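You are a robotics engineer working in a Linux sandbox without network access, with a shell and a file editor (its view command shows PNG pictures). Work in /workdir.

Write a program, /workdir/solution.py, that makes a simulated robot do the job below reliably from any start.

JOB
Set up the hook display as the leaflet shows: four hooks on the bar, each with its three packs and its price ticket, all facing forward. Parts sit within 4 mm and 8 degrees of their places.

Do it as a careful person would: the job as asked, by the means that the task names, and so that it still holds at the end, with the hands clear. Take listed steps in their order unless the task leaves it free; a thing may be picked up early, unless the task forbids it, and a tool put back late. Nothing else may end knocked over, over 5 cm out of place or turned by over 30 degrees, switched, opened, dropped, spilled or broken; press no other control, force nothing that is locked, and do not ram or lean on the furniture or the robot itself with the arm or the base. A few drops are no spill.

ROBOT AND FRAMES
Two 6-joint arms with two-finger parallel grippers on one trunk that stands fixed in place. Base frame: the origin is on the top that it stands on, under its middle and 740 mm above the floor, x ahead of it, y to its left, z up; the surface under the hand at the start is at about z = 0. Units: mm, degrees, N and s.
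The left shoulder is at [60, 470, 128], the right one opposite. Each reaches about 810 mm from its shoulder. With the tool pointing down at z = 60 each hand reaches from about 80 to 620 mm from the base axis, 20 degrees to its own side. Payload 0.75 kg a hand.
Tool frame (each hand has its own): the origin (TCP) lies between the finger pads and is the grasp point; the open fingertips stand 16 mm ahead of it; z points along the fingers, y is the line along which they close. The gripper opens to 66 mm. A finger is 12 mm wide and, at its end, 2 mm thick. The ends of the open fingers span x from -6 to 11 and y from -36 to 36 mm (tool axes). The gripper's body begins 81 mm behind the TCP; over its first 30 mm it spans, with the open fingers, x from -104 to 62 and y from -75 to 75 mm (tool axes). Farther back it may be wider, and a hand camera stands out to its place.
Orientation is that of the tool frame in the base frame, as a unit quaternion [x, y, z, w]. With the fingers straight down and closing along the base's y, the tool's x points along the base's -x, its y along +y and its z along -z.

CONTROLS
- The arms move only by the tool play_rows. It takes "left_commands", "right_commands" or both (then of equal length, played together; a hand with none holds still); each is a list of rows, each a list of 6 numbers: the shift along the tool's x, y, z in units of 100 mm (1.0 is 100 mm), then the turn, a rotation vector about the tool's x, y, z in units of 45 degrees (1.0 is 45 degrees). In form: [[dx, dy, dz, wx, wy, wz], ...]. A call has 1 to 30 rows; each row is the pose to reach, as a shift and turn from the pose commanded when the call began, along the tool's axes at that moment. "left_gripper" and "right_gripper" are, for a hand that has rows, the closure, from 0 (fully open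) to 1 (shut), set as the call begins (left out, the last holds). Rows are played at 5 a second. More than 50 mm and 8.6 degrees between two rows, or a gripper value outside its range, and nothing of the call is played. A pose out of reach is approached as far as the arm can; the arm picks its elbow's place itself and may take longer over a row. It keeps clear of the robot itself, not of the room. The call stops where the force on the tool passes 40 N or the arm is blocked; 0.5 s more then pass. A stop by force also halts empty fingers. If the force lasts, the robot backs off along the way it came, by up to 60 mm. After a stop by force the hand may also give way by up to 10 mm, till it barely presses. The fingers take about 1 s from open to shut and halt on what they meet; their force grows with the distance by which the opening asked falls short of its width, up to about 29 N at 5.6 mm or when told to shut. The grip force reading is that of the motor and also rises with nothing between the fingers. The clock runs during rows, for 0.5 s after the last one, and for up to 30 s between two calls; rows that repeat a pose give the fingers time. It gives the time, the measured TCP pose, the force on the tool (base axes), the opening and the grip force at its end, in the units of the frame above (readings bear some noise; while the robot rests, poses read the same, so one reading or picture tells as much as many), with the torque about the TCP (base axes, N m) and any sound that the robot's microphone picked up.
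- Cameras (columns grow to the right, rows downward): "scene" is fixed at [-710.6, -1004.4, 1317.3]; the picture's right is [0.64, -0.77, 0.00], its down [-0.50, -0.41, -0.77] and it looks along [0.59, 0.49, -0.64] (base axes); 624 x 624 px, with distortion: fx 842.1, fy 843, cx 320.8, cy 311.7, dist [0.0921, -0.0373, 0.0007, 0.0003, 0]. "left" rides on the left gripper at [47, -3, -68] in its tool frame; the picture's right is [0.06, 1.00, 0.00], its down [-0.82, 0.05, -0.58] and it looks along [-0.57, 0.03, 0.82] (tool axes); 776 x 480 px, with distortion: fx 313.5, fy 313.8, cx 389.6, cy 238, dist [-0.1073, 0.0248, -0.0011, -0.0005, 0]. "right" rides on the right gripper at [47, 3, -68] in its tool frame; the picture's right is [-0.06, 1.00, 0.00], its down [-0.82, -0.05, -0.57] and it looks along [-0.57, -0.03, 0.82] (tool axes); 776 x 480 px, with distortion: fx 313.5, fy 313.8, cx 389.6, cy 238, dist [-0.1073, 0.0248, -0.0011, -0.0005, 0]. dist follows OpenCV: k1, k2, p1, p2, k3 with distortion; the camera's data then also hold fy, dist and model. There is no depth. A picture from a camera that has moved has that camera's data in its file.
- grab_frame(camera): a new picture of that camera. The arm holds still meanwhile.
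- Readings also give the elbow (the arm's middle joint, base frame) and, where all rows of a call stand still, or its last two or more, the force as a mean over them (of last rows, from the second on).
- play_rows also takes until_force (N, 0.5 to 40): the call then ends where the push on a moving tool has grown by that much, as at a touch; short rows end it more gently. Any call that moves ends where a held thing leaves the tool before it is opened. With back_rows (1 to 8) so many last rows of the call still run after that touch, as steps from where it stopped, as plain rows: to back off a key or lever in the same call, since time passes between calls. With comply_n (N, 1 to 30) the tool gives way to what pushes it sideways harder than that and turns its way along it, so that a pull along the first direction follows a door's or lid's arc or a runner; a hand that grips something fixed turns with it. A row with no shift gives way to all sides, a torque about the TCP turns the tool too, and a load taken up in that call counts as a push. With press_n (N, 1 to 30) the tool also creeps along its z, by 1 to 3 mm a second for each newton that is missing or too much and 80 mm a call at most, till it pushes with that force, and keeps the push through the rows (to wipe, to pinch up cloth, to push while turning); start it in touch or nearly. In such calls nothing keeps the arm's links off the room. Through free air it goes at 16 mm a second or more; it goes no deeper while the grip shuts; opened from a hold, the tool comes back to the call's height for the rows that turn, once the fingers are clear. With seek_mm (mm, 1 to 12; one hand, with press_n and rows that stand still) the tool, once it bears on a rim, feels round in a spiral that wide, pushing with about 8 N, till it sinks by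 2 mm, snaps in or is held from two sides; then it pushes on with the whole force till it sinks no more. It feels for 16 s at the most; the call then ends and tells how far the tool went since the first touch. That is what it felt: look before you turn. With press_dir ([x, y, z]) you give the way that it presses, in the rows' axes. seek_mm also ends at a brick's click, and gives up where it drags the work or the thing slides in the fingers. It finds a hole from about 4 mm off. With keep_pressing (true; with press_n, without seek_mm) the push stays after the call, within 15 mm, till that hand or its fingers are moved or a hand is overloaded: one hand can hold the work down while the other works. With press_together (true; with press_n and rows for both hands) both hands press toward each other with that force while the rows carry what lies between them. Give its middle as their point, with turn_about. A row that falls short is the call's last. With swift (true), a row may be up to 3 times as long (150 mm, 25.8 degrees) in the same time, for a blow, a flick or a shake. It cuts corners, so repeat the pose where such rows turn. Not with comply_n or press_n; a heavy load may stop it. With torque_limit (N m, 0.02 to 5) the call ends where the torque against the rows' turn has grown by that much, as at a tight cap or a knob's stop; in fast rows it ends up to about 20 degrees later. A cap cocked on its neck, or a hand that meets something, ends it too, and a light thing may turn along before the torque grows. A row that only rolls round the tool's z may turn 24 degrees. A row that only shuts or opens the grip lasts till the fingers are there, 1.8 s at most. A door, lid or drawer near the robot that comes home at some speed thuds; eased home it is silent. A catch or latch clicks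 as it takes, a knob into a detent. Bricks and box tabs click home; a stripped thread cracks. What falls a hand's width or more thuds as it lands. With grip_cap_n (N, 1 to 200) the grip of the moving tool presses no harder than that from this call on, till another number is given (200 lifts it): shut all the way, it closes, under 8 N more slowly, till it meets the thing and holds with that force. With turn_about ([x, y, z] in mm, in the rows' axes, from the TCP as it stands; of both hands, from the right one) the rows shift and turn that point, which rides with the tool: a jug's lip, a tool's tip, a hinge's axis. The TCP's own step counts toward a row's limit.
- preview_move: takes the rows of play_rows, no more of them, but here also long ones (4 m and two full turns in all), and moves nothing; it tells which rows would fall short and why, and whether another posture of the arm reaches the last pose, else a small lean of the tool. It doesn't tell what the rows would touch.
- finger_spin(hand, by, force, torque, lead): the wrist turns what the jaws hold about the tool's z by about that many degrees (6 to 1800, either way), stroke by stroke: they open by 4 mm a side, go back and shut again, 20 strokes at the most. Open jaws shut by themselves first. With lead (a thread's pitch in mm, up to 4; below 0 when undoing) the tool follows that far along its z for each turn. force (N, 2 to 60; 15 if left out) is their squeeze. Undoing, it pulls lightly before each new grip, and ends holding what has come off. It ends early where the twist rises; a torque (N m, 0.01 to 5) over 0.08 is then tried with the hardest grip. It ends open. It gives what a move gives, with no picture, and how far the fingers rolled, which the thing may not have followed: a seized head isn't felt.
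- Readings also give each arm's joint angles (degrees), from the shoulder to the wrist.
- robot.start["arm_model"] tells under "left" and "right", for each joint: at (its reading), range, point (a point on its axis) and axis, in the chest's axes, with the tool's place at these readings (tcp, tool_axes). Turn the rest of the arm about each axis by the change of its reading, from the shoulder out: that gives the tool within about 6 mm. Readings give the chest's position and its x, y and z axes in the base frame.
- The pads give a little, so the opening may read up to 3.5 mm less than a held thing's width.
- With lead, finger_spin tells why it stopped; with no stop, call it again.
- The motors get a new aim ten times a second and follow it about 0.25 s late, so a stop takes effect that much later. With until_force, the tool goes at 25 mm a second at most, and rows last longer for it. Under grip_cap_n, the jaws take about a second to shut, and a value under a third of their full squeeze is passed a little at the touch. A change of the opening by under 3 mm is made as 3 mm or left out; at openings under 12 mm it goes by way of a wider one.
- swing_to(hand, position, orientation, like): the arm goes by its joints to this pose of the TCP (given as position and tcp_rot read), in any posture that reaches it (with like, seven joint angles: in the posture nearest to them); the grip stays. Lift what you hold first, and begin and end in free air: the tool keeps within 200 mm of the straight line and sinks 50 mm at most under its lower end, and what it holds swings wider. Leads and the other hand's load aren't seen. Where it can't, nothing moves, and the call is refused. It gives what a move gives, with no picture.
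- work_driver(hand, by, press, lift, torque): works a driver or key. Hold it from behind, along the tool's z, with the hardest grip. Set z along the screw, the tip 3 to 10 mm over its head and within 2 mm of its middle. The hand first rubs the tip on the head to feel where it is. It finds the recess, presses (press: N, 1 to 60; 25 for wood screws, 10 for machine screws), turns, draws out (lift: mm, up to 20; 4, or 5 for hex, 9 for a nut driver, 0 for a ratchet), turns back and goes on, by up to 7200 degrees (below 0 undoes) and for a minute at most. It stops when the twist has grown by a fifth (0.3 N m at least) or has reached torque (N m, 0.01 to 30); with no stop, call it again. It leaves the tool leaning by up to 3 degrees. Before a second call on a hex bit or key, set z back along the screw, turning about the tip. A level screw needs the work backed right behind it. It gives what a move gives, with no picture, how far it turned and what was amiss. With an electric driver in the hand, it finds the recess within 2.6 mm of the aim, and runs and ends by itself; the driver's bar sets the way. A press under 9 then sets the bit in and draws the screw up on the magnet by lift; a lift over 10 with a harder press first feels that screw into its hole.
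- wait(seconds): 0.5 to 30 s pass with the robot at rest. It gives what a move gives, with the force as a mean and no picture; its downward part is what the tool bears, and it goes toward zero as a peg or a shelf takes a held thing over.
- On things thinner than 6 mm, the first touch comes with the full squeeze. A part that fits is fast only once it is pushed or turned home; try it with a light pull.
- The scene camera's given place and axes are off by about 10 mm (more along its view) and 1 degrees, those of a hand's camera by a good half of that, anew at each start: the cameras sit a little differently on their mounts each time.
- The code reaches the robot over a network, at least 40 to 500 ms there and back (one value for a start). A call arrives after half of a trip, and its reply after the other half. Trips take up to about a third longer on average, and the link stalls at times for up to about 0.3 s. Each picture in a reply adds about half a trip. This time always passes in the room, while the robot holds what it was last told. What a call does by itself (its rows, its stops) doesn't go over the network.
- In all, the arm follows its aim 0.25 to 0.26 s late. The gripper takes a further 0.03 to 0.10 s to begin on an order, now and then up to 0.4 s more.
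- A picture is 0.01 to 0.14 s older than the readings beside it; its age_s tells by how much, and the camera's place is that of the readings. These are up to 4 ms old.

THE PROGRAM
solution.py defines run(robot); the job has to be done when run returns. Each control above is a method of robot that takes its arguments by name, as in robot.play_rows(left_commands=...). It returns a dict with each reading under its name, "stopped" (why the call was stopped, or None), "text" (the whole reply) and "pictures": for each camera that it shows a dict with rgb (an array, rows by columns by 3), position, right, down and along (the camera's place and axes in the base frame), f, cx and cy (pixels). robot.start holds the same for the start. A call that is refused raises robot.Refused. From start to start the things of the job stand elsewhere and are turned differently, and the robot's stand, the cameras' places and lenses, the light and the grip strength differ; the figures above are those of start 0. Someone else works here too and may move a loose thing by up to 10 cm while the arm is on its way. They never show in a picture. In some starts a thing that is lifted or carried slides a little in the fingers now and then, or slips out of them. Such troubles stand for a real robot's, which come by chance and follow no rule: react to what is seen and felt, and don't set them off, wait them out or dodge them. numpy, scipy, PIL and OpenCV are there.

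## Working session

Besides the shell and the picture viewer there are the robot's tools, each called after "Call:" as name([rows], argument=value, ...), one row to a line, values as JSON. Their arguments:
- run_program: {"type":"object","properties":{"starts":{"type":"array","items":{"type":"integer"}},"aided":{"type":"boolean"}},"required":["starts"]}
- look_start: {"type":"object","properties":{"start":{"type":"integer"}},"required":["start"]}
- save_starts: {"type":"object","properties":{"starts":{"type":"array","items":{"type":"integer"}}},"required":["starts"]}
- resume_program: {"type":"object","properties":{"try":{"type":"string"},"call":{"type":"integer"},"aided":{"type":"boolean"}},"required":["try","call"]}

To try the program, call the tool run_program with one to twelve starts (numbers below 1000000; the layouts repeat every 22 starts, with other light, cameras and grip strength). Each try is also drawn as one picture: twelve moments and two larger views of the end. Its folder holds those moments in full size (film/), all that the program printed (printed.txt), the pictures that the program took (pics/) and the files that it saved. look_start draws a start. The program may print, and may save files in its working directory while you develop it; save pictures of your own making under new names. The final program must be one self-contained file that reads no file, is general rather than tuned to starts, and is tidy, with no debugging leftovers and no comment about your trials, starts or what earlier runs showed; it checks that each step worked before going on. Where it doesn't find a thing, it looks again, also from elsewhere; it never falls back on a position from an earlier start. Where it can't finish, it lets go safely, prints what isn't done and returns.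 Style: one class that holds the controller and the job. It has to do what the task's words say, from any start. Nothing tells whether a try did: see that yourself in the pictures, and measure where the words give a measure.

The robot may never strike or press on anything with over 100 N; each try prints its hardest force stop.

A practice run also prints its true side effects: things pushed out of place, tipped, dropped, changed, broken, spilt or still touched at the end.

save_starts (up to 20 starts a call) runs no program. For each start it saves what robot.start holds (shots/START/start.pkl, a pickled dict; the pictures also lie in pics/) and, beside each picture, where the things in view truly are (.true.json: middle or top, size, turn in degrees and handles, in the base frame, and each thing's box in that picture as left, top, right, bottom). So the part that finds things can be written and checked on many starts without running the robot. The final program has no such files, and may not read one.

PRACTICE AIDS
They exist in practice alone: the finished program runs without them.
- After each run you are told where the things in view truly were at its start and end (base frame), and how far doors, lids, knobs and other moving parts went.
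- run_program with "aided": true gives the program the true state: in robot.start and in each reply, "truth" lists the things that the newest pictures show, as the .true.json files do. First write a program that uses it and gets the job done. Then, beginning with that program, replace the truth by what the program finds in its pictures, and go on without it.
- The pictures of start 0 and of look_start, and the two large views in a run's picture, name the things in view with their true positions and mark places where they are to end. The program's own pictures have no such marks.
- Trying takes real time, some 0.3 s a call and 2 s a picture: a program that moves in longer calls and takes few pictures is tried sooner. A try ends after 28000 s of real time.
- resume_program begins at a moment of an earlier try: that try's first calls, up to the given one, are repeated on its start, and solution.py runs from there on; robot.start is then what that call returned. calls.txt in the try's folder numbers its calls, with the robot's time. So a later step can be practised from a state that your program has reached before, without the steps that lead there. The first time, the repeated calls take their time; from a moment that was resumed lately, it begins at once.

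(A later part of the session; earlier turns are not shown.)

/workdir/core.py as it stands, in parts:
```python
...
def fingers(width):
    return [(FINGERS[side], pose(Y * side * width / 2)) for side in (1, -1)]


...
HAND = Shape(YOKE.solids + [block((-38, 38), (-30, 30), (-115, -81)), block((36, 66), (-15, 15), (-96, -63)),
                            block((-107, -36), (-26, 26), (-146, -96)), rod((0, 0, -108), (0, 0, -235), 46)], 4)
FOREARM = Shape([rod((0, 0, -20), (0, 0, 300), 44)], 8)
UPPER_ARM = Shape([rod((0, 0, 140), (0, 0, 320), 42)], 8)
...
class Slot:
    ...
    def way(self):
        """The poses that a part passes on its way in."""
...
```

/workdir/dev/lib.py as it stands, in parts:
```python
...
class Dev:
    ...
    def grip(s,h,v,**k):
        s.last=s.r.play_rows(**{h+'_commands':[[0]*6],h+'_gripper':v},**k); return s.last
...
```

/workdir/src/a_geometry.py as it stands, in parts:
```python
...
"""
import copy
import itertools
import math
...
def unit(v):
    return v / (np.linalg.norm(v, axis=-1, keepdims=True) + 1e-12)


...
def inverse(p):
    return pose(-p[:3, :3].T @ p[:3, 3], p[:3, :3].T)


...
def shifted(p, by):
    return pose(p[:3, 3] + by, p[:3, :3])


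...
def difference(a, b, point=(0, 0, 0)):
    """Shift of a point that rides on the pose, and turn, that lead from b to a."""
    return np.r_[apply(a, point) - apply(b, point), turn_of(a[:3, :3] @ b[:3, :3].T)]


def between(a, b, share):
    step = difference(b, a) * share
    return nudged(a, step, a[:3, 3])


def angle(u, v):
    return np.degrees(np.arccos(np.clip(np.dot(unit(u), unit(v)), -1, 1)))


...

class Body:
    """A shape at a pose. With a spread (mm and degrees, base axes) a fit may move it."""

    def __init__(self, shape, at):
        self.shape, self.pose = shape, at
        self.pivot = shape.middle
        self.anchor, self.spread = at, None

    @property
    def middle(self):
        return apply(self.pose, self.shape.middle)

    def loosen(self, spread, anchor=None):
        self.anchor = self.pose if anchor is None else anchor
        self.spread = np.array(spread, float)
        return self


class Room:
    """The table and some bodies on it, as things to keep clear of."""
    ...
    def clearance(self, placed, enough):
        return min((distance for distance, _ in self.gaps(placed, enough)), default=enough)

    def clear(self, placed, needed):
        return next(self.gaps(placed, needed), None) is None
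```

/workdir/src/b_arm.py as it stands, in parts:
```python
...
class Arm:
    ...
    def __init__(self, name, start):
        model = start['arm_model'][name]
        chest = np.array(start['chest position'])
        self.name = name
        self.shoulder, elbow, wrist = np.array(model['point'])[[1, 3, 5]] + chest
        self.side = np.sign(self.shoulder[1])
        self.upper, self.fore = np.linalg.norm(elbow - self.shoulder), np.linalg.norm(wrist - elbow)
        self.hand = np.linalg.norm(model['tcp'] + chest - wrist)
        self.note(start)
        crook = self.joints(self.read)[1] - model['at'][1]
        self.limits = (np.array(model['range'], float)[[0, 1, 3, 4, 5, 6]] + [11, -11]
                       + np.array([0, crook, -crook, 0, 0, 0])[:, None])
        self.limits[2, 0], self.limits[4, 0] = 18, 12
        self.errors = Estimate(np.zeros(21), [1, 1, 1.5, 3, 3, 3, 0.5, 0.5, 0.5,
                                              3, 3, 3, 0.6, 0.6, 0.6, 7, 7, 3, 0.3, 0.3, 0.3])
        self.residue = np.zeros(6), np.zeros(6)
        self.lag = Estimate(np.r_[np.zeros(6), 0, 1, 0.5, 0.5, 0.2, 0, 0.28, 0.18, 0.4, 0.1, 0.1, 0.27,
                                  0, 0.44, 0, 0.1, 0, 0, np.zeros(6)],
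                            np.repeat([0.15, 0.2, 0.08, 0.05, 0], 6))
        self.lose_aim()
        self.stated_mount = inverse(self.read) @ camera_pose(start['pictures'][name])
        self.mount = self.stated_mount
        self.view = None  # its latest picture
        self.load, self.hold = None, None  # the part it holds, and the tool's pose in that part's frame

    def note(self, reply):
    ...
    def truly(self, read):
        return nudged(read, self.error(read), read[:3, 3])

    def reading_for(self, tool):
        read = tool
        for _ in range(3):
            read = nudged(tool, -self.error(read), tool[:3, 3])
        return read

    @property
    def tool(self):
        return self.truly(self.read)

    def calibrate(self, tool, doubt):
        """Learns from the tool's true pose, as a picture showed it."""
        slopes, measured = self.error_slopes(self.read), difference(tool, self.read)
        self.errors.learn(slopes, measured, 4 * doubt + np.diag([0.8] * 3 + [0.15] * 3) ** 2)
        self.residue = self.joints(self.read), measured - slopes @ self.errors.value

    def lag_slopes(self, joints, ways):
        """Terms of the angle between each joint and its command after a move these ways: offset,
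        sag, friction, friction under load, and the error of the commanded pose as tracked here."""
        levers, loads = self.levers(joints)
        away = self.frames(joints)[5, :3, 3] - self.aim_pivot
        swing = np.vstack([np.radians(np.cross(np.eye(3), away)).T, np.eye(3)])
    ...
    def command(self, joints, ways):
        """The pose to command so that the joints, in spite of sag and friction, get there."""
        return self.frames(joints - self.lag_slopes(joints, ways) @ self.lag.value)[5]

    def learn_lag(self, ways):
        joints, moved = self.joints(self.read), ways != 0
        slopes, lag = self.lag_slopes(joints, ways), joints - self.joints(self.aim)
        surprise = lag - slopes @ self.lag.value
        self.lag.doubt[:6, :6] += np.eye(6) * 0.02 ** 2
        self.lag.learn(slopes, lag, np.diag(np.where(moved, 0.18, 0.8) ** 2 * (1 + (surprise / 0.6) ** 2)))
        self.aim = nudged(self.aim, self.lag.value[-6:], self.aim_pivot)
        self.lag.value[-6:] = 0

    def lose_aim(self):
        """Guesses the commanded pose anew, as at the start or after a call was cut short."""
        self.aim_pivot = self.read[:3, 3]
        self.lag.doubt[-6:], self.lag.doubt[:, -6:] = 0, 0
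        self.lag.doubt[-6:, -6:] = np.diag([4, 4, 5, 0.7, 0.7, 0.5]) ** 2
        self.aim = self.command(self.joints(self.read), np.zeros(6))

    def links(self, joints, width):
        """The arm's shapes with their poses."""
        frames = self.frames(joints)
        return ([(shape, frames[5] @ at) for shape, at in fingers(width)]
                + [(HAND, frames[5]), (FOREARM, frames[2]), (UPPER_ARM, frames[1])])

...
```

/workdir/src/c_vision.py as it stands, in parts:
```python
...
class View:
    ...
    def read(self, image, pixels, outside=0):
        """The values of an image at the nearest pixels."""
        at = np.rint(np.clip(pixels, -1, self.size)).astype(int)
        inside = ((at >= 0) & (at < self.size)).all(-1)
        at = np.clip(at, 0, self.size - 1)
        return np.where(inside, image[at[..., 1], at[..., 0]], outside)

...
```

```bash
cd /workdir && cat src/d_bench.py; cat dev/off1.py; cat dev/cal.py; cat solution.py
```

```text
# ---------------------------------------------------------------------------------------- bench

class Bench:
    """What the pictures have shown of the table and all that stands on it."""

    def __init__(self, origin, arms, dice):
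        self.origin, self.arms, self.dice = origin, arms, dice
        self.stand = Body(STAND, pose(origin))
        self.fixtures = {name: Body(shape, pose(origin + offset)) for name, (shape, offset) in FIXTURES.items()}
        self.fixed = [self.stand, *self.fixtures.values(), Body(WALL, pose(origin)), Body(MAST, np.eye(4))]
        self.fixed += [Body(SOCKET, pose(arm.shoulder * [1, 1, 0])) for arm in arms]
        self.parts = []
        self.corners = TABLE + origin[:2]
        cells = np.mgrid[tuple(slice(low + 20, high, 25) for low, high in self.corners.T)].reshape(2, -1).T
        cells = np.c_[cells, np.full(len(cells), 12)]
        for body in self.fixed:
            cells = cells[body.shape.distance(apply(inverse(body.pose), cells)) > 8]
        self.cells, self.unseen = cells, np.ones(len(cells))

    def missing(self):
        return [kind for kind, count in COUNTS.items() if sum(p.kind is kind for p in self.parts) < count]

    def loose(self, kind=None):
        return [p for p in self.parts if p.slot is None and kind in (None, p.kind)]

    def things(self, *without):
        """All bodies but the arms, what they hold, and those named."""
        without += tuple(arm.load for arm in self.arms)
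        return [body for body in self.fixed + self.parts if body not in without]

    def on_table(self, points):
        return ((points[..., :2] > self.corners[0] + 5) & (points[..., :2] < self.corners[1] - 5)).all(-1)

    def forget(self, part):
        self.parts.remove(part)
        if part.slot:
            part.slot.part = None
        self.unseen *= 0.2
        self.unseen += np.exp(-(np.linalg.norm((self.cells - part.middle)[:, :2], axis=1) / 170) ** 2)

    def study(self, view, arm):
        """Learns from a picture where the camera and the things are."""
        bodies = self.things()
        for other in self.arms:
            bodies += other.bodies()[3 * (other is arm):]
            if other.load and other is not arm:
                bodies.append(other.load)
        self.locate(view, arm, bodies)
        for part in sorted(self.parts, key=lambda p: np.linalg.norm(p.middle - view.eye)):
            if part in bodies and not any(part is other.load for other in self.arms):
                if not self.review(view, part, bodies):
                    self.forget(part)
                    bodies.remove(part)
        if self.missing():
            puzzling = self.discover(view, bodies)
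            self.unseen *= 1 - self.coverage(view, self.cells, bodies) * np.where(
                view.read(puzzling, view.project(self.cells)[0]), 0.5, 0.97)

    def locate(self, view, arm, bodies):
        """Finds the camera's true pose from the stand, if enough of that is in sight."""
        if view.support(self.stand, bodies)[1] < 70:
            return
        slopes = arm.error_slopes(arm.read)
        spread = np.hypot(1.5 * np.sqrt(np.diag(slopes @ arm.errors.doubt @ slopes.T)), [1.5] * 3 + [0.3] * 3)
        view.pivot = inverse(arm.mount)[:3, 3]
        view.loosen(spread)
        support = hunt(view, view, [self.stand], bodies, tries=2)
        stray = np.linalg.norm(difference(view.pose, view.anchor, view.pivot) / spread)
        view.located = support > 0.55 and stray < 5
        if view.located:
            arm.calibrate(view.pose @ inverse(arm.mount), view.doubt)
        else:
            view.pose = view.anchor
        view.spread = None

    @staticmethod
    def coverage(view, points, bodies):
        """How well a view shows each point: 1 near and in plain sight, 0 hidden."""
        pixels, depth = view.project(points)
        seen = (depth > 40) & (abs(pixels - view.centre) < view.centre * [0.85, 0.88]).all(1)
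        worth = np.clip((700 - np.linalg.norm(points - view.eye, axis=1)) / 180, 0, 1) * seen
        seen = worth > 0
        worth[seen] *= ~view.hidden(points[seen], bodies)
        return worth

    @staticmethod
    def judge(view, part, bodies):
        """The share of a part that is in sight, and how well (0 to 1) the picture bears it out."""
        kind = part.kind
        facing, seen, pixels = view.sees(part, kind.skin, kind.normals, bodies)
        if seen.sum() < 15:
            return 0.0, 0.0
        support, count = view.support(part, bodies)
        if kind.colour:
            plain = seen & ~kind.printed
            painted = (view.read(view.paint[kind.colour], pixels[plain]).sum() + 1) / (plain.sum() + 2)
            support = min(support + 0.1, painted + 0.05, (support + painted) / 2)
        return seen.sum() / facing.sum() * min(count / 25, 1), support

    def review(self, view, part, bodies):
        """Follows a known part in a new picture. False if it is not there any more."""
        distance = np.linalg.norm(part.middle - view.eye)
        if distance > 600 or view.project(part.middle)[1] < 0:
            return True
        share, _ = self.judge(view, part, bodies)
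        if share < 0.3:
            return True
        before = part.pose
        lying = part.slot is None and self.rest_of(part) is not None
        part.loosen([3, 3, 1.5, 1.5, 1.5, 3] if lying else [2.5] * 3 + [3] * 3)
        fit([view], [part], bodies, (min(3 + 900 / distance, 9), 4, 2, 2))
        share, match = self.judge(view, part, bodies)
        if match < 0.65 and share > 0.45 and distance < 450:
            part.pose = before
            hunt(view, part.loosen([6, 6, 2, 2, 2, 8] if lying else [4] * 3 + [5] * 3), [part], bodies)
            share, match = self.judge(view, part, bodies)
        part.spread = None
        if match > 0.55:
            self.read_print(view, part, bodies, distance)
            part.seen = view.number
        if match > 0.55 and distance / share < 1.3 * part.nearest + 60:
            part.nearest = distance / share
        else:
            part.pose = before if (part.pose[:3, 0] @ before[:3, 0] > 0) else before @ HALF_TURN
        return match > 0.4 or share < 0.7 or distance > 450

    @staticmethod
    def rest_of(part):
        """The index of the way in which a part rests on the table, or None."""
        for k, rest in enumerate(part.kind.rests):
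            for twin in (part.pose, part.pose @ HALF_TURN)[:2 if part.kind.colour else 1]:
                if angle(rest[2, :3], twin[2, :3]) < 10 and abs(rest[2, 3] - twin[2, 3]) < 8:
                    return k
        return None

    @staticmethod
    def read_print(view, part, bodies, distance):
        """Tells a pack's coloured front from its white back, and turns its pose round if need be."""
        kind = part.kind
        if kind.name != 'pack':
            return
        inner = kind.printed & (abs(kind.skin[:, 1]) < kind.shape.high[1] - 5) & (kind.skin[:, 2] < -6)
        _, seen, pixels = view.sees(part, kind.skin[inner], kind.normals[inner], bodies)
        if seen.sum() > 15:
            painted = view.read(view.paint[kind.colour], pixels[seen]).mean()
            area = cv2.contourArea(cv2.convexHull(pixels[seen].astype(np.float32)))
            part.front -= kind.normals[inner][seen][0, 0] * np.clip((painted - 0.3) * 4, -1, 1) * min(area / 700, 2)
        if part.front < 0:
            part.pose, part.front = part.pose @ HALF_TURN, -part.front

    def discover(self, view, bodies):
        """Looks for the missing parts. Returns a mask of what stays unexplained."""
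        grid = np.stack(np.meshgrid(*map(np.arange, view.size)), -1)[::4, ::4]
        riders = view.silhouette([(shape, view.pose @ at) for shape, at in view.riders], 5)
        puzzling = np.zeros(view.valid.shape, bool)

        def over_table(*levels):
            near = [self.on_table(p) & (np.linalg.norm(p - view.eye, axis=-1) < 680)
                    for p in (view.on_level(grid, z) for z in levels)]
            return cv2.resize(np.all(near, 0).astype(np.uint8), tuple(view.size)) > 0

        def covered(which, grow):
            return view.silhouette([(b.shape, b.pose) for b in which], grow)

        for colour in COLOURS:
            kinds = [kind for kind in self.missing() if kind.colour == colour]
            if kinds:
                twins = [b for b in bodies if isinstance(b, Part) and b.kind.colour == colour]
                mask = (view.paint[colour] & over_table(40) & ~riders & ~covered(twins, 5)
                        & ~covered([self.fixtures['leaflet']], 3))
                puzzling |= self.explain(view, mask, kinds, bodies)
        if HOOKS in self.missing():
            paint = cv2.dilate(np.any(list(view.paint.values()), 0).astype(np.uint8), np.ones((9, 9))) > 0
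            mask = ((view.gradients(view.smooth)[2] > 0.45) & view.valid & over_table(0) & ~riders & ~paint
                    & ~covered(bodies, 6))
            puzzling |= self.explain(view, mask, [HOOKS], bodies)
        return cv2.dilate(puzzling.astype(np.uint8), np.ones((15, 15))) > 0

    def explain(self, view, mask, kinds, bodies):
        """Adds the parts that account for the blobs of a mask. Returns the blobs that are left."""
        count, labels = cv2.connectedComponents(cv2.dilate(mask.astype(np.uint8), np.ones((7, 7))))
        sizes = np.bincount(labels[mask], minlength=count)
        left = np.zeros_like(mask)
        for label in np.argsort(-sizes)[:6]:
            for _ in range(3):
                blob = mask & (labels == label)
                pixels = np.argwhere(blob)[:, ::-1]
                if len(pixels) < 50:
                    break
                scale = (view.on_level(pixels.mean(0), 30) - view.eye) @ view.pose[:3, 2] / view.f
                if len(pixels) * scale ** 2 < 170 if kinds[0].colour else np.ptp(pixels, axis=0).max() * scale < 25:
                    break
                part = self.identify(view, mask, pixels, [k for k in kinds if k in self.missing()], bodies)
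                if part is None:
                    left |= blob
                    break
                self.parts.append(part)
                bodies.append(part)
                mask = mask & ~view.silhouette([(part.shape, part.pose)], 5)
        return left

    def identify(self, view, mask, pixels, kinds, bodies):
        """The part that best accounts for some pixels of a mask, or None."""
        paint = cv2.GaussianBlur(mask.astype(np.float32), (0, 0), 2)
        rack = self.fixtures['rack']
        tumbled = Rotation.random(400, rng=self.dice).as_matrix()
        for stage in range(3):
            found = []
            for kind in kinds:
                rests = kind.rests[:1] if stage == 0 else kind.rests[1:]
                if stage == 2:
                    rests = np.array([grounded(kind.shape, rotation) for rotation in tumbled])
                    if kind is not HOOKS:
                        continue
                for at in view.guesses(kind, pixels, rests, paint if kind.colour else None, self.dice,
                                       (2500, 5000, 12000)[stage])[:3 + stage]:
                    part = Part(kind, at).loosen([6, 6, 2, 2, 2, 10] if stage < 2 else [10] * 6)
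                    fit([view], [part], bodies, (5, 3, 2, 2))
                    part.spread = None
                    share, match = self.judge(view, part, bodies)
                    outline = view.silhouette([(part.shape, part.pose)], 3)
                    accounted = (mask & outline).sum() / min(len(pixels), outline.sum() * (0.4 if kind.colour else 0.3) + 1)
                    if (share > 0.5 and match > 0.62 and accounted > 0.5 and self.on_table(part.middle)
                            and Room([b for b in self.things() if b is not rack]).clear([(part.shape, part.pose)], -7)):
                        found.append((match + 0.3 * (mask & outline).sum() / len(pixels), part, share))
            if found:
                _, part, share = max(found, key=lambda entry: entry[0])
                distance = np.linalg.norm(part.middle - view.eye)
                part.nearest, part.seen = distance / share, view.number
                self.read_print(view, part, bodies, distance)
                return part
        return None
from cal import *
import time
np.set_printoptions(suppress=True,linewidth=200,precision=2)
s=int(sys.argv[1])
st=pickle.load(open(f'runs/008_start{s}/start.pkl','rb')); L=pickle.load(open(f'runs/008_start{s}/log.pkl','rb'))
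g=[t for t in st['truth'] if t['name']=='green price ticket'][0]['centre']
S=np.array([g[0]+23,g[1]+413,0.])
arms=[Arm(n,st) for n in('left','right')];B=Bench(S,arms,np.random.default_rng(0))
ims=[]
for arm in arms:
    E=[e for e in L if e['hand']==arm.name]
    v=View(E[0]['pic']);v.pose=arm.stated_mount;v.loosen([6,6,6,.4,.4,.4]);hunt(v,v,[Body(*f) for f in fingers(66)]);arm.mount=v.pose
    for e in E[1:9]:
        t=time.time()
        for a in arms: a.note(e['state'])
        v=View(e['pic']);arm.read=v.pose@inverse(arm.stated_mount);v.pose=arm.tool@arm.mount
        v.riders=[(sh,inverse(arm.mount)@at) for sh,at in fingers(66)+[(YOKE,np.eye(4))]]
        n=len(B.parts);B.study(v,arm)
        print(arm.name,v.located,difference(v.pose,v.anchor,v.pivot),len(B.parts),round(time.time()-t,1),B.unseen.mean().round(2))
        ims.append(draw(v,B.things()[:4]+B.parts,gain=1.3))
for p in B.parts:
    T=min(st['truth'],key=lambda t:np.linalg.norm(t['centre']-p.middle))
    print(p.kind,p.middle,round(bearing(p.pose[:3,0])),B.rest_of(p),round(p.front,1),round(p.nearest),'|',T['name'],p.middle-T['centre'],round(wrap(bearing(p.pose[:3,0])-90-T['yaw'])))
cv2.imwrite('tmp/a.png',grid([ims[i] for i in (0,1,2,8,9,10)],2))
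import sys; sys.path.insert(0,'/workdir')
from core import *
import pickle
def draw(view,bodies,others=(),im=None,s=1,gain=1.0):
    if im is None:
        im=np.clip(255*(view.rgb[:,:,::-1]/255.)**(1/gain),0,255).astype(np.uint8)
        im=cv2.resize(im,None,fx=s,fy=s,interpolation=cv2.INTER_CUBIC)
    for b in bodies:
        idx,out=view.edges(b,list(bodies)+list(others),3)
        if not len(idx): continue
        _,px,n=view.trace(b,idx); off,st=view.search(px,n,2.)
        for p,o,t in zip(px,off,st):
            c=(0,255,0) if abs(o)<1.2 and t>.3 else (255,0,255)
            q=((p+.5)*s-.5)
            if s>1.5: cv2.circle(im,(int(round(q[0])),int(round(q[1]))),1,c,-1)
            else: im[int(round(q[1])):int(round(q[1]))+2,int(round(q[0])):int(round(q[0]))+1]=c
    return im
def grid(ims,cols):
    h=max(i.shape[0] for i in ims); w=max(i.shape[1] for i in ims)
    ims=[cv2.copyMakeBorder(i,0,h-i.shape[0],0,w-i.shape[1],cv2.BORDER_CONSTANT) for i in ims]
    while len(ims)%cols: ims.append(ims[0]*0)
    return np.vstack([np.hstack(ims[i:i+cols]) for i in range(0,len(ims),cols)])
def tcp(st,h): return pose(st[h+'_position'],Rotation.from_quat(st[h+'_tcp_rot']).as_matrix())
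def shapefit(make,P,free,sets,reaches,prior=3.):
    """make(P)->dict name->Shape. sets: list of (view,[ (name,Body) ],others). Joint GN on params, loose views and loose bodies."""
    P0=dict(P)
    for reach in reaches:
        S=make(P); dS=[]
        for k in free:
            Q=dict(P);Q[k]+=1e-3; S2=make(Q)
            dS.append({n:((S2[n].points-S[n].points)/1e-3 if S2[n].points.shape==S[n].points.shape else S[n].points*0) for n in S})
        loose=[]
        for v,bs,ot in sets:
            for n,b in bs: b.shape=S[n]
            for it in [v]+[b for n,b in bs]:
                if it.spread is not None and not any(it is l for l in loose): loose.append(it)
        slot={id(it):slice(len(free)+6*k,len(free)+6*k+6) for k,it in enumerate(loose)}
        N=len(free)+6*len(loose);H=np.zeros((N,N));g=np.zeros(N)
        for i,k in enumerate(free): H[i,i]=prior**-2; g[i]=(P0[k]-P[k])/prior**2
        for it in loose:
            k=slot[id(it)];H[k,k]=np.diag(it.spread**-2.);g[k]=difference(it.anchor,it.pose,it.pivot)/it.spread**2
        tot=[]
        for v,bs,ot in sets:
            for n,b in bs: b.shape=S[n]
            for n,b in bs:
                idx,out=v.edges(b,[x for _,x in bs]+list(ot),2)
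                if len(idx)<3: continue
                pts,px,nr=v.trace(b,idx);off,st=v.search(px,nr,reach);dep=v.project(pts)[1]
                w=st/(1+(off/(.4*reach))**2)**2/(.5*reach)**2; tot+=list(off[st>.5])
                sl=np.c_[nr,-((px-v.centre)*nr).sum(1)/v.f]@v.pose[:3,:3].T*(v.f/dep)[:,None]
                rows=[(slot[id(it)],sg*np.c_[sl,np.radians(np.cross(pts-apply(it.pose,it.pivot),sl))]) for it,sg in((v,-1),(b,1)) if it.spread is not None]
                if free: rows.append((slice(0,len(free)),np.array([(d[n][idx]@b.pose[:3,:3].T*sl).sum(1) for d in dS]).T))
                for k,a in rows:
                    g[k]+=a.T@(w*off)
                    for j,c in rows: H[k,j]+=a.T@(w[:,None]*c)
        x=np.linalg.solve(H,g)
        for i,k in enumerate(free): P[k]+=x[i]
        for it in loose: it.pose=nudged(it.pose,x[slot[id(it)]],apply(it.pose,it.pivot))
    sd=np.sqrt(np.diag(np.linalg.inv(H)))
    print('med',np.median(np.abs(tot)).round(2),', '.join(f'{k}={P[k]:.2f}({sd[i]:.2f})' for i,k in enumerate(free)))
    S=make(P)
    for v,bs,ot in sets:
        for n,b in bs: b.shape=S[n]
import sys; sys.path.insert(0,'/workdir/dev'); sys.path.insert(0,'/workdir')
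from core import *
import pickle
np.set_printoptions(suppress=True,linewidth=200,precision=2)
class J:
    def __init__(s,robot):
        s.robot=robot; s.arms={n:Arm(n,robot.start) for n in('left','right')}; s.log=[]; s.pics=[]
    def play(s,arm,goals,tag='',hold=0,**opt):
        q=arm.joints(arm.read); poses=[]
        for g in goals:
            ways=np.clip((g-q)/np.array([.02,.02,.03,.06,.06,.1]),-1,1); ways=np.where(abs(ways)<1,0,ways); q=g
            p=arm.command(g,ways); last=poses[-1] if poses else arm.aim
            d=difference(p,last); n=int(max(np.linalg.norm(d[:3])/48,np.linalg.norm(d[3:])/8.4))+1
            poses+=[between(last,p,(k+1)/n) for k in range(n)]
        poses+=poses[-1:]*hold
        before=arm.joints(arm.read)
        for k in range(0,len(poses),20):
            rel=[inverse(arm.aim)@p for p in poses[k:k+20]]
            r=s.robot.play_rows(**{arm.name+'_commands':[[*(p[:3,3]/100),*(turn_of(p)/45)] for p in rel]},**opt)
            arm.aim=poses[k:k+20][-1]
            for a in s.arms.values(): a.note(r)
        s.r=r
        s.log.append((arm.name,tag,before,q,ways,arm.joints(arm.aim),arm.joints(arm.read),arm.frames(q)[5],arm.read))
        if r['stopped']: print('STOP',r['text'])
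        else: arm.learn_lag(ways)
        return r
    def go(s,arm,T,speed=1,**k):
        a,b=arm.joints(arm.read),arm.joints(T)
        assert arm.slack(b)>-3,(b,T)
        P=[arm.frames(a+(b-a)*t)[5] for t in np.linspace(0,1,6)]
        L=max(max(np.linalg.norm(difference(p,q)[:3])/42,np.linalg.norm(difference(p,q)[3:])/7.8) for p,q in zip(P,P[1:]))*5/speed
        w=np.ones(int(L)+2);w[[0,-1]]=.5
        return s.play(arm,[a+(b-a)*t for t in np.cumsum(w)/w.sum()],**k)
    def settle(s,arm,T,n=4):
        for k in range(n):
            if np.linalg.norm(T[:3,3]-arm.read[:3,3])<.25: break
            s.play(arm,[arm.joints(T)],tag='settle%d'%k)
    def pic(s,arm):
        s.pics.append((arm.name,s.robot.grab_frame(camera=arm.name)['pictures'][arm.name],{n:(a.read,a.width) for n,a in s.arms.items()}))
def run(robot):
    j=J(robot);L,R=j.arms['left'],j.arms['right']
    pickle.dump(robot.start,open('start.pkl','wb'))
    rng=np.random.default_rng(2)
    j.go(L,pose([260,480,330],pointing(0,10)),tag='far');j.go(R,pose([260,-480,330],pointing(0,10)),tag='far')
    for arm in(L,R):
        s=arm.side
        j.go(arm,pose([400,s*330,330],pointing(0,65)),tag='far');j.pic(arm)
        n=0
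        while n<12:
            T=pose([rng.uniform(200,450),s*rng.uniform(0,450),rng.uniform(270,300)],pointing(rng.uniform(-60,60)-s*30,rng.uniform(0,45)))
            if min(arm.slack(arm.joints(shifted(T,Z*z))) for z in(0,30))<2: continue
            n+=1
            j.go(arm,shifted(T,Z*30),tag='far',hold=n%2);j.go(arm,T,.3,tag='near',hold=n%2); j.settle(arm,T)
            T=shifted(T,rng.normal(size=3)*1.); j.settle(arm,T)
        j.go(arm,pose([260,s*480,330],pointing(0,10)),tag='far')
    j.go(R,pose([250,-200,290],pointing(90,55)))
    for h in(0,90,45,-45,-90,-135,-170):
        T=pose([250,130,260],pointing(h,0))
        if L.slack(L.joints(T))>0: j.go(L,T);j.pic(R)
    j.go(L,pose([260,480,330],pointing(0,10)));j.pic(R)
    j.go(R,pose([260,-200,300],pointing(125,15)));j.pic(R)
    j.go(R,pose([260,-480,330],pointing(0,10)))
    j.go(L,pose([260,200,300],pointing(-125,15)));j.pic(L)
    j.go(L,pose([300,300,300],pointing(110,10)));j.pic(L)
    pickle.dump((j.log,j.pics),open('log.pkl','wb'))
    print('t',j.r['t'])
```

View /workdir/tmp/a.png

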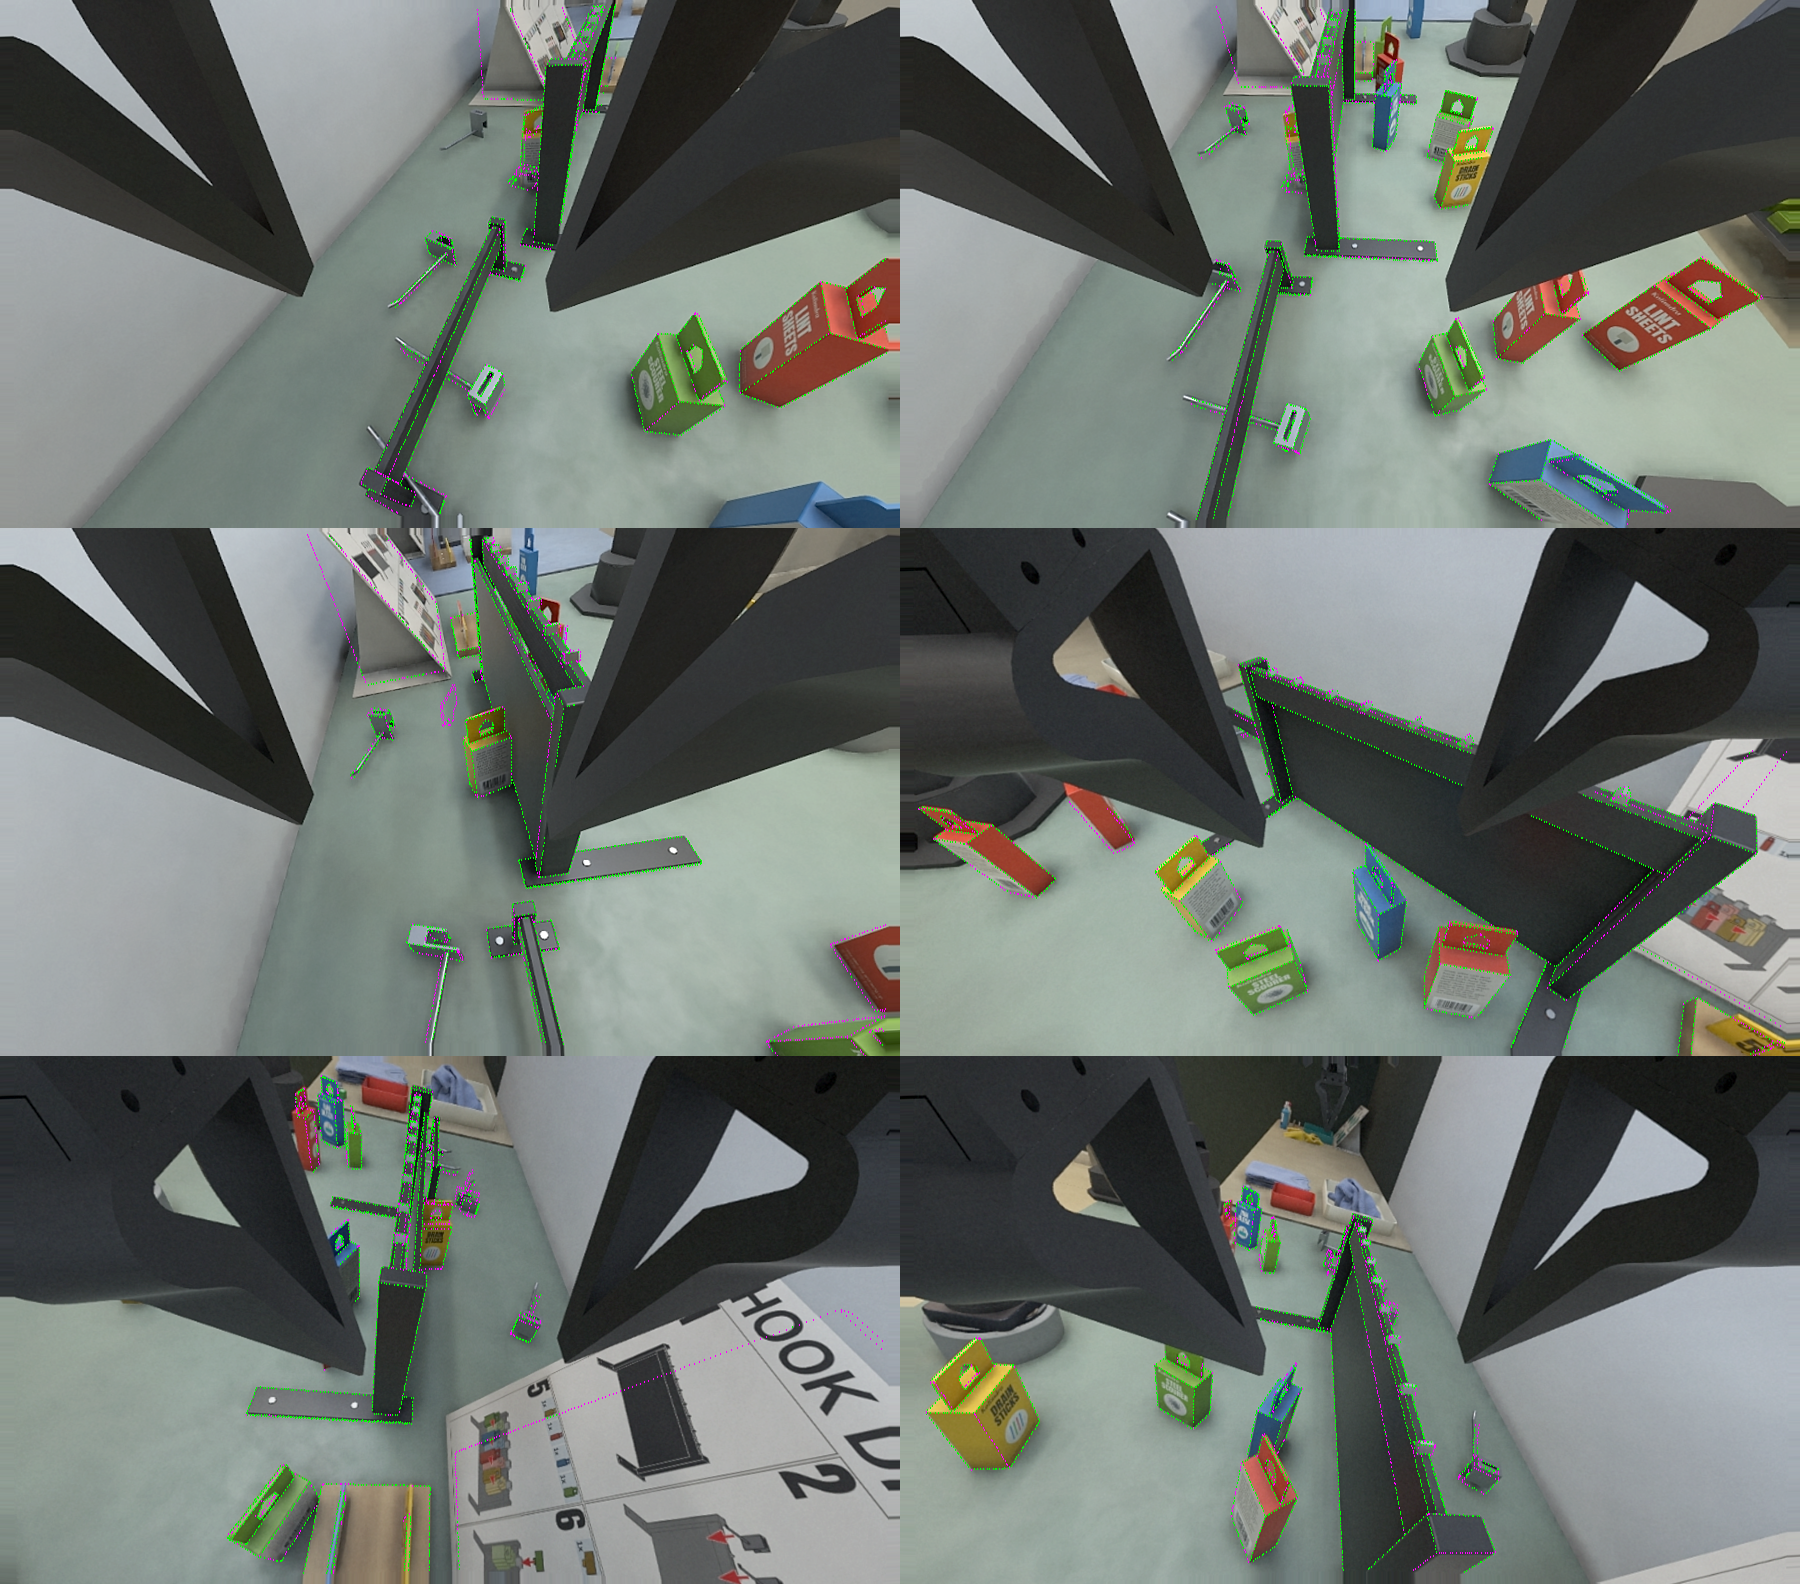

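View /workdir/start0/pics/000_scene.png

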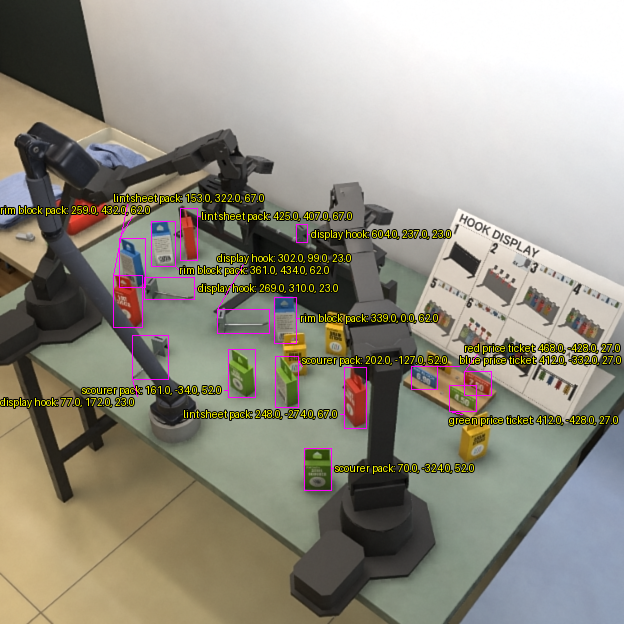

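```bash
cd /workdir && python - <<'E'
import re
p='src/a_geometry.py'; s=open(p).read()
s=s.replace("import copy\nimport itertools","import collections\nimport copy\nimport functools\nimport itertools")
s=s.replace('''def angle(u, v):''','''def stepped(poses, spacing):
    """Poses along the straight lines through some poses, no farther apart than the spacing."""
    out = [poses[0]]
    for a, b in zip(poses, poses[1:]):
        count = int(np.linalg.norm(difference(b, a) * [1, 1, 1, 3, 3, 3]) / spacing) + 1
        out += [between(a, b, (k + 1) / count) for k in range(count)]
    return out


def angle(u, v):''')
s=s.replace('''class Body:''','''def lowest(placed):
    """The height of the lowest corner of some (shape, pose) pairs."""
    return min((shape.corners @ at[2, :3]).min() + at[2, 3] for shape, at in placed)


class Body:''')
open(p,'w').write(s)
p='src/b_arm.py'; s=open(p).read()
s=s.replace("""        self.load, self.hold = None, None  # the part it holds, and the tool's pose in that part's frame
""","""        self.load, self.grip = None, None  # the part that it holds, and how
""")
i=s.index("    def links(self")
s=s[:i]+'''    def reach(self, tool):
        """The joint readings that bring the tool truly to a pose, or None."""
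        joints = self.joints(self.reading_for(tool))
        return joints if self.slack(joints) >= 0 else None

    def links(self, joints, width):
        """The shapes of fingers, hand, forearm and upper arm, with their poses."""
        frames = self.frames(joints)
        tool = self.truly(frames[5])
        return ([(shape, tool @ at) for shape, at in fingers(width)]
                + [(HAND, tool), (FOREARM, frames[2]), (UPPER_ARM, frames[1])])

    def laden(self, joints):
        """The same with the fingers as they are now, and with the load."""
        links = self.links(joints, self.width)
        return links + ([(self.load.shape, links[2][1] @ inverse(self.grip.tool))] if self.load else [])

    def bodies(self):
        return [Body(*link) for link in self.laden(self.angles)]
'''
s=s.replace('''    @property
    def tool(self):
        return self.truly(self.read)
''','''    @property
    def tool(self):
        return self.truly(self.read)

    @property
    def angles(self):
        return self.joints(self.read)
''')
s=s.replace("crook = self.joints(self.read)[1]","crook = self.angles[1]").replace("self.residue = self.joints(self.read), measured","self.residue = self.angles, measured").replace("joints, moved = self.joints(self.read), ways != 0","joints, moved = self.angles, ways != 0").replace("self.command(self.joints(self.read), np.zeros(6))","self.command(self.angles, np.zeros(6))")
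open(p,'w').write(s)
E
cat > src/e_plan.py <<'E'


# ------------------------------------------------------------------------------------- planning

class Station:
    """A place where a part is taken up or put down, with the part's poses on the way there."""

    def __init__(self, shape, way, bodies, slot=None):
        self.way, self.slot = way, slot
        self.room, self.filled = Room(bodies), Room(bodies + [Body(shape, way[-1])])
        self.strain, self.access = functools.cache(self.strain), functools.cache(self.access)

    def strain(self, arm, grip):
        """A quick measure of how near the arm would come to its limits."""
        slack = min(arm.slack(arm.joints(at @ grip.tool)) for at in (self.way[0], self.way[-1]))
        return max(1 - slack / 14, 0) if slack > -6 else np.inf

    def access(self, arm, grip):
        """What the lack of room costs, and the tool's pose from which the open hand comes in."""
        tool = self.way[-1] @ grip.tool
        held = self.sweep(arm, [at @ grip.tool for at in self.way[::-1]], grip.width, self.room)
        if held >= 0:
            for back in (-tool[:3, 2], unit(Z - tool[:3, 2]), Z):
                outside = shifted(tool, back * 48)
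                empty = self.sweep(arm, [tool, outside], grip.opening, self.filled)
                if empty >= 0:
                    return 2 * (1 - min(held, empty)) ** 2, outside
        return np.inf, None

    @staticmethod
    def sweep(arm, tools, width, room):
        """The room that the arm has along some poses: 1 is ample, below 0 too little."""
        least, before = 11.0, None
        for tool in stepped(tools, 17):
            joints = arm.reach(tool)
            if joints is None or before is not None and abs(joints - before).max() > 20:
                return -1
            least, before = room.clearance(arm.links(joints, width), least), joints
            if least < 2:
                return -1
        return (least - 2) / 9


Move = collections.namedtuple('Move', 'cost arm part grip stations')


def feasible(moves):
    """Yields the moves that can be made, with their full cost, roughly from the cheapest on."""
    bounds = [move.cost + sum(s.strain(move.arm, move.grip) for s in move.stations) for move in moves]
    for k in np.argsort(bounds):
        move, cost = moves[k], bounds[k]
        for station in move.stations:
            if cost < np.inf:
                cost += station.access(move.arm, move.grip)[0]
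        if cost < np.inf:
            yield move._replace(cost=cost)


def cheapest(moves, among=8):
    return min(itertools.islice(feasible(moves), among), key=lambda move: move.cost, default=None)


def travel_length(a, b):
    """About how far the hand goes between two sets of joint angles."""
    return np.linalg.norm((a - b) * [9, 9, 7, 4, 5, 4], axis=-1)


def detours(arm, start, goal, dice):
    """Joint angles by way of which a route may lead."""
    nodes = []
    for end in (start, goal):
        tool = arm.frames(end)[5]
        inward = unit((arm.shoulder - tool[:3, 3]) * [1, 1, 0])
        steps = [Z * up + back for up in (50, 110, 170) for back in (0, 70 * inward)]
        steps += [-70 * X, -70 * X + 90 * Z, -80 * tool[:3, 2]]
        nodes += [arm.joints(shifted(tool, step)) for step in steps]
        nodes += [end - [0, back, 0, 0, 0, 0] for back in (12, 30)]
    for share in dice.uniform(size=30):
        nodes.append(np.clip(start + (goal - start) * share + dice.normal(size=6) * [18, 12, 16, 20, 18, 25]
                             - [0, 18, 0, 0, 0, 0], *arm.limits.T))
    return [joints for joints in nodes if arm.slack(joints) >= 0]


def route(arm, goal, room, dice):
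    """Joint angles that lead to a goal clear of everything, and above the loose things if that can
    be; None if there are none."""
    def height(placed):
        return min(lowest(placed[:3] + placed[5:]), HEADROOM)

    def passable(i, j):
        count = int(lengths[i, j] / (1.5 * margin)) + 1
        for share in sorted(np.arange(1, count + 1) / count, key=lambda s: s * 7.3 % 1):
            joints = nodes[i] + (nodes[j] - nodes[i]) * share
            placed = arm.laden(joints)
            needed = min(margin, *(at_ends - 1.5 + 0.1 * travel_length(joints, nodes[:2])))
            if height(placed) < min(heights[i], heights[j]) - 12 or not room.clear(placed, needed):
                return False
        return True

    for margin in (20, 12, 12, 6, 6):
        nodes = np.array([arm.angles, goal] + detours(arm, arm.angles, goal, dice))
        placings = [arm.laden(joints) for joints in nodes]
        at_ends = np.array([room.clearance(placed, 30) for placed in placings[:2]])
        keep = [k for k, placed in enumerate(placings) if k < 2 or room.clear(placed, margin)]
        nodes, heights = nodes[keep], np.array([height(placings[k]) for k in keep])
        places = np.array([placings[k][2][1][:2, 3] for k in keep])
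        low = np.minimum((HEADROOM - heights) / 40, 2)
        lengths = travel_length(nodes[:, None], nodes[None])
        costs = lengths + 90 + 1.5 * (low[:, None] + low) * np.linalg.norm(places[:, None] - places, axis=2)
        checked = set()
        for _ in range(60):
            previous = dijkstra(costs, indices=1, return_predecessors=True)[1]
            if previous[0] < 0:
                break
            path = [0]
            while path[-1] != 1:
                path.append(previous[path[-1]])
            for i, j in zip(path, path[1:]):
                if (i, j) not in checked and not passable(i, j):
                    costs[i, j] = costs[j, i] = np.inf
                    break
                checked.add((i, j))
            else:
                return nodes[path[1:]]
    return None
E
python - <<'E'
import pickle,numpy as np
st=pickle.load(open('/workdir/runs/008_start4/start.pkl','rb'))
print(st.keys()); print(st['arm_model']['left']['range'],st['arm_model']['left']['at'])
E
head -30 runs/009_start0/calls.txt; ls shots/4 shots/4/pics; cat dev/build.sh
```

```text
dict_keys(['stopped', 'text', 't', 'left_position', 'left_tcp_rot', 'left_contact_force', 'left_wrist_torque', 'left_gripper_width', 'left_gripper_force', 'left_joint angles', 'left_elbow', 'right_position', 'right_tcp_rot', 'right_contact_force', 'right_wrist_torque', 'right_gripper_width', 'right_gripper_force', 'right_joint angles', 'right_elbow', 'chest position', 'chest axes', 'truth', 'pictures', 'arm_model'])
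[[-175.0, 175.0], [-104.0, 70.0], [0.0, 0.0], [2.0, 178.0], [-175.0, 175.0], [-105.0, 126.0], [-175.0, 175.0]] [0.17, -19.11, 0.0, 91.16, -0.19, 109.01, -0.15]
1 3.6 s play_rows
2 6.3 s play_rows
3 9.5 s play_rows
4 10.0 s grab_frame
5 14.5 s play_rows
6 16.4 s play_rows
7 17.6 s play_rows
8 18.7 s play_rows
9 19.8 s play_rows
10 20.9 s play_rows
11 22.2 s play_rows
12 23.3 s play_rows
13 24.4 s play_rows
14 25.6 s play_rows
15 27.6 s play_rows
16 29.4 s play_rows
17 30.5 s play_rows
18 31.6 s play_rows
19 32.7 s play_rows
20 33.7 s play_rows
21 34.9 s play_rows
22 36.1 s play_rows
23 37.1 s play_rows
24 38.2 s play_rows
25 40.6 s play_rows
26 42.5 s play_rows
27 43.6 s play_rows
28 44.7 s play_rows
29 45.9 s play_rows
30 47.0 s play_rows
shots/4:
pics
start.pkl

shots/4/pics:
000_left.json
000_left.png
000_left.true.json
000_right.json
000_right.png
000_right.true.json
000_scene.json
000_scene.png
000_scene.true.json
#!/bin/bash
cd /workdir; cat src/*.py > core.py
```

```bash
cd /workdir && ls -la src && grep -n "def stepped\|def lowest\|import" src/a_geometry.py && grep -n "def reach\|def laden\|def angles\|self.grip" src/b_arm.py && wc -l src/e_plan.py
```

```text
total 88
drwxr-xr-x  2 agent agent  4096 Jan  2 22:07 .
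drwxr-xr-x 11 agent agent  4096 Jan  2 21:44 ..
-rw-r--r--  1 agent agent 10749 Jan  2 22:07 a_geometry.py
-rw-r--r--  1 agent agent  9082 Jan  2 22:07 b_arm.py
-rw-r--r--  1 agent agent 10631 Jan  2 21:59 b_things.py
-rw-r--r--  1 agent agent 20766 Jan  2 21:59 c_vision.py
-rw-r--r--  1 agent agent 12253 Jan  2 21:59 d_bench.py
-rw-r--r--  1 agent agent  5687 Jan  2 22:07 e_plan.py
6:import collections
7:import copy
8:import functools
9:import itertools
10:import math
12:import cv2
13:import numpy as np
14:from scipy.sparse.csgraph import dijkstra
15:from scipy.spatial.transform import Rotation
73:def stepped(poses, spacing):
221:def lowest(placed):
52:        self.load, self.grip = None, None  # the part that it holds, and how
120:    def angles(self):
158:    def reach(self, tool):
170:    def laden(self, joints):
173:        return links + ([(self.load.shape, links[2][1] @ inverse(self.grip.tool))] if self.load else [])
125 src/e_plan.py
```

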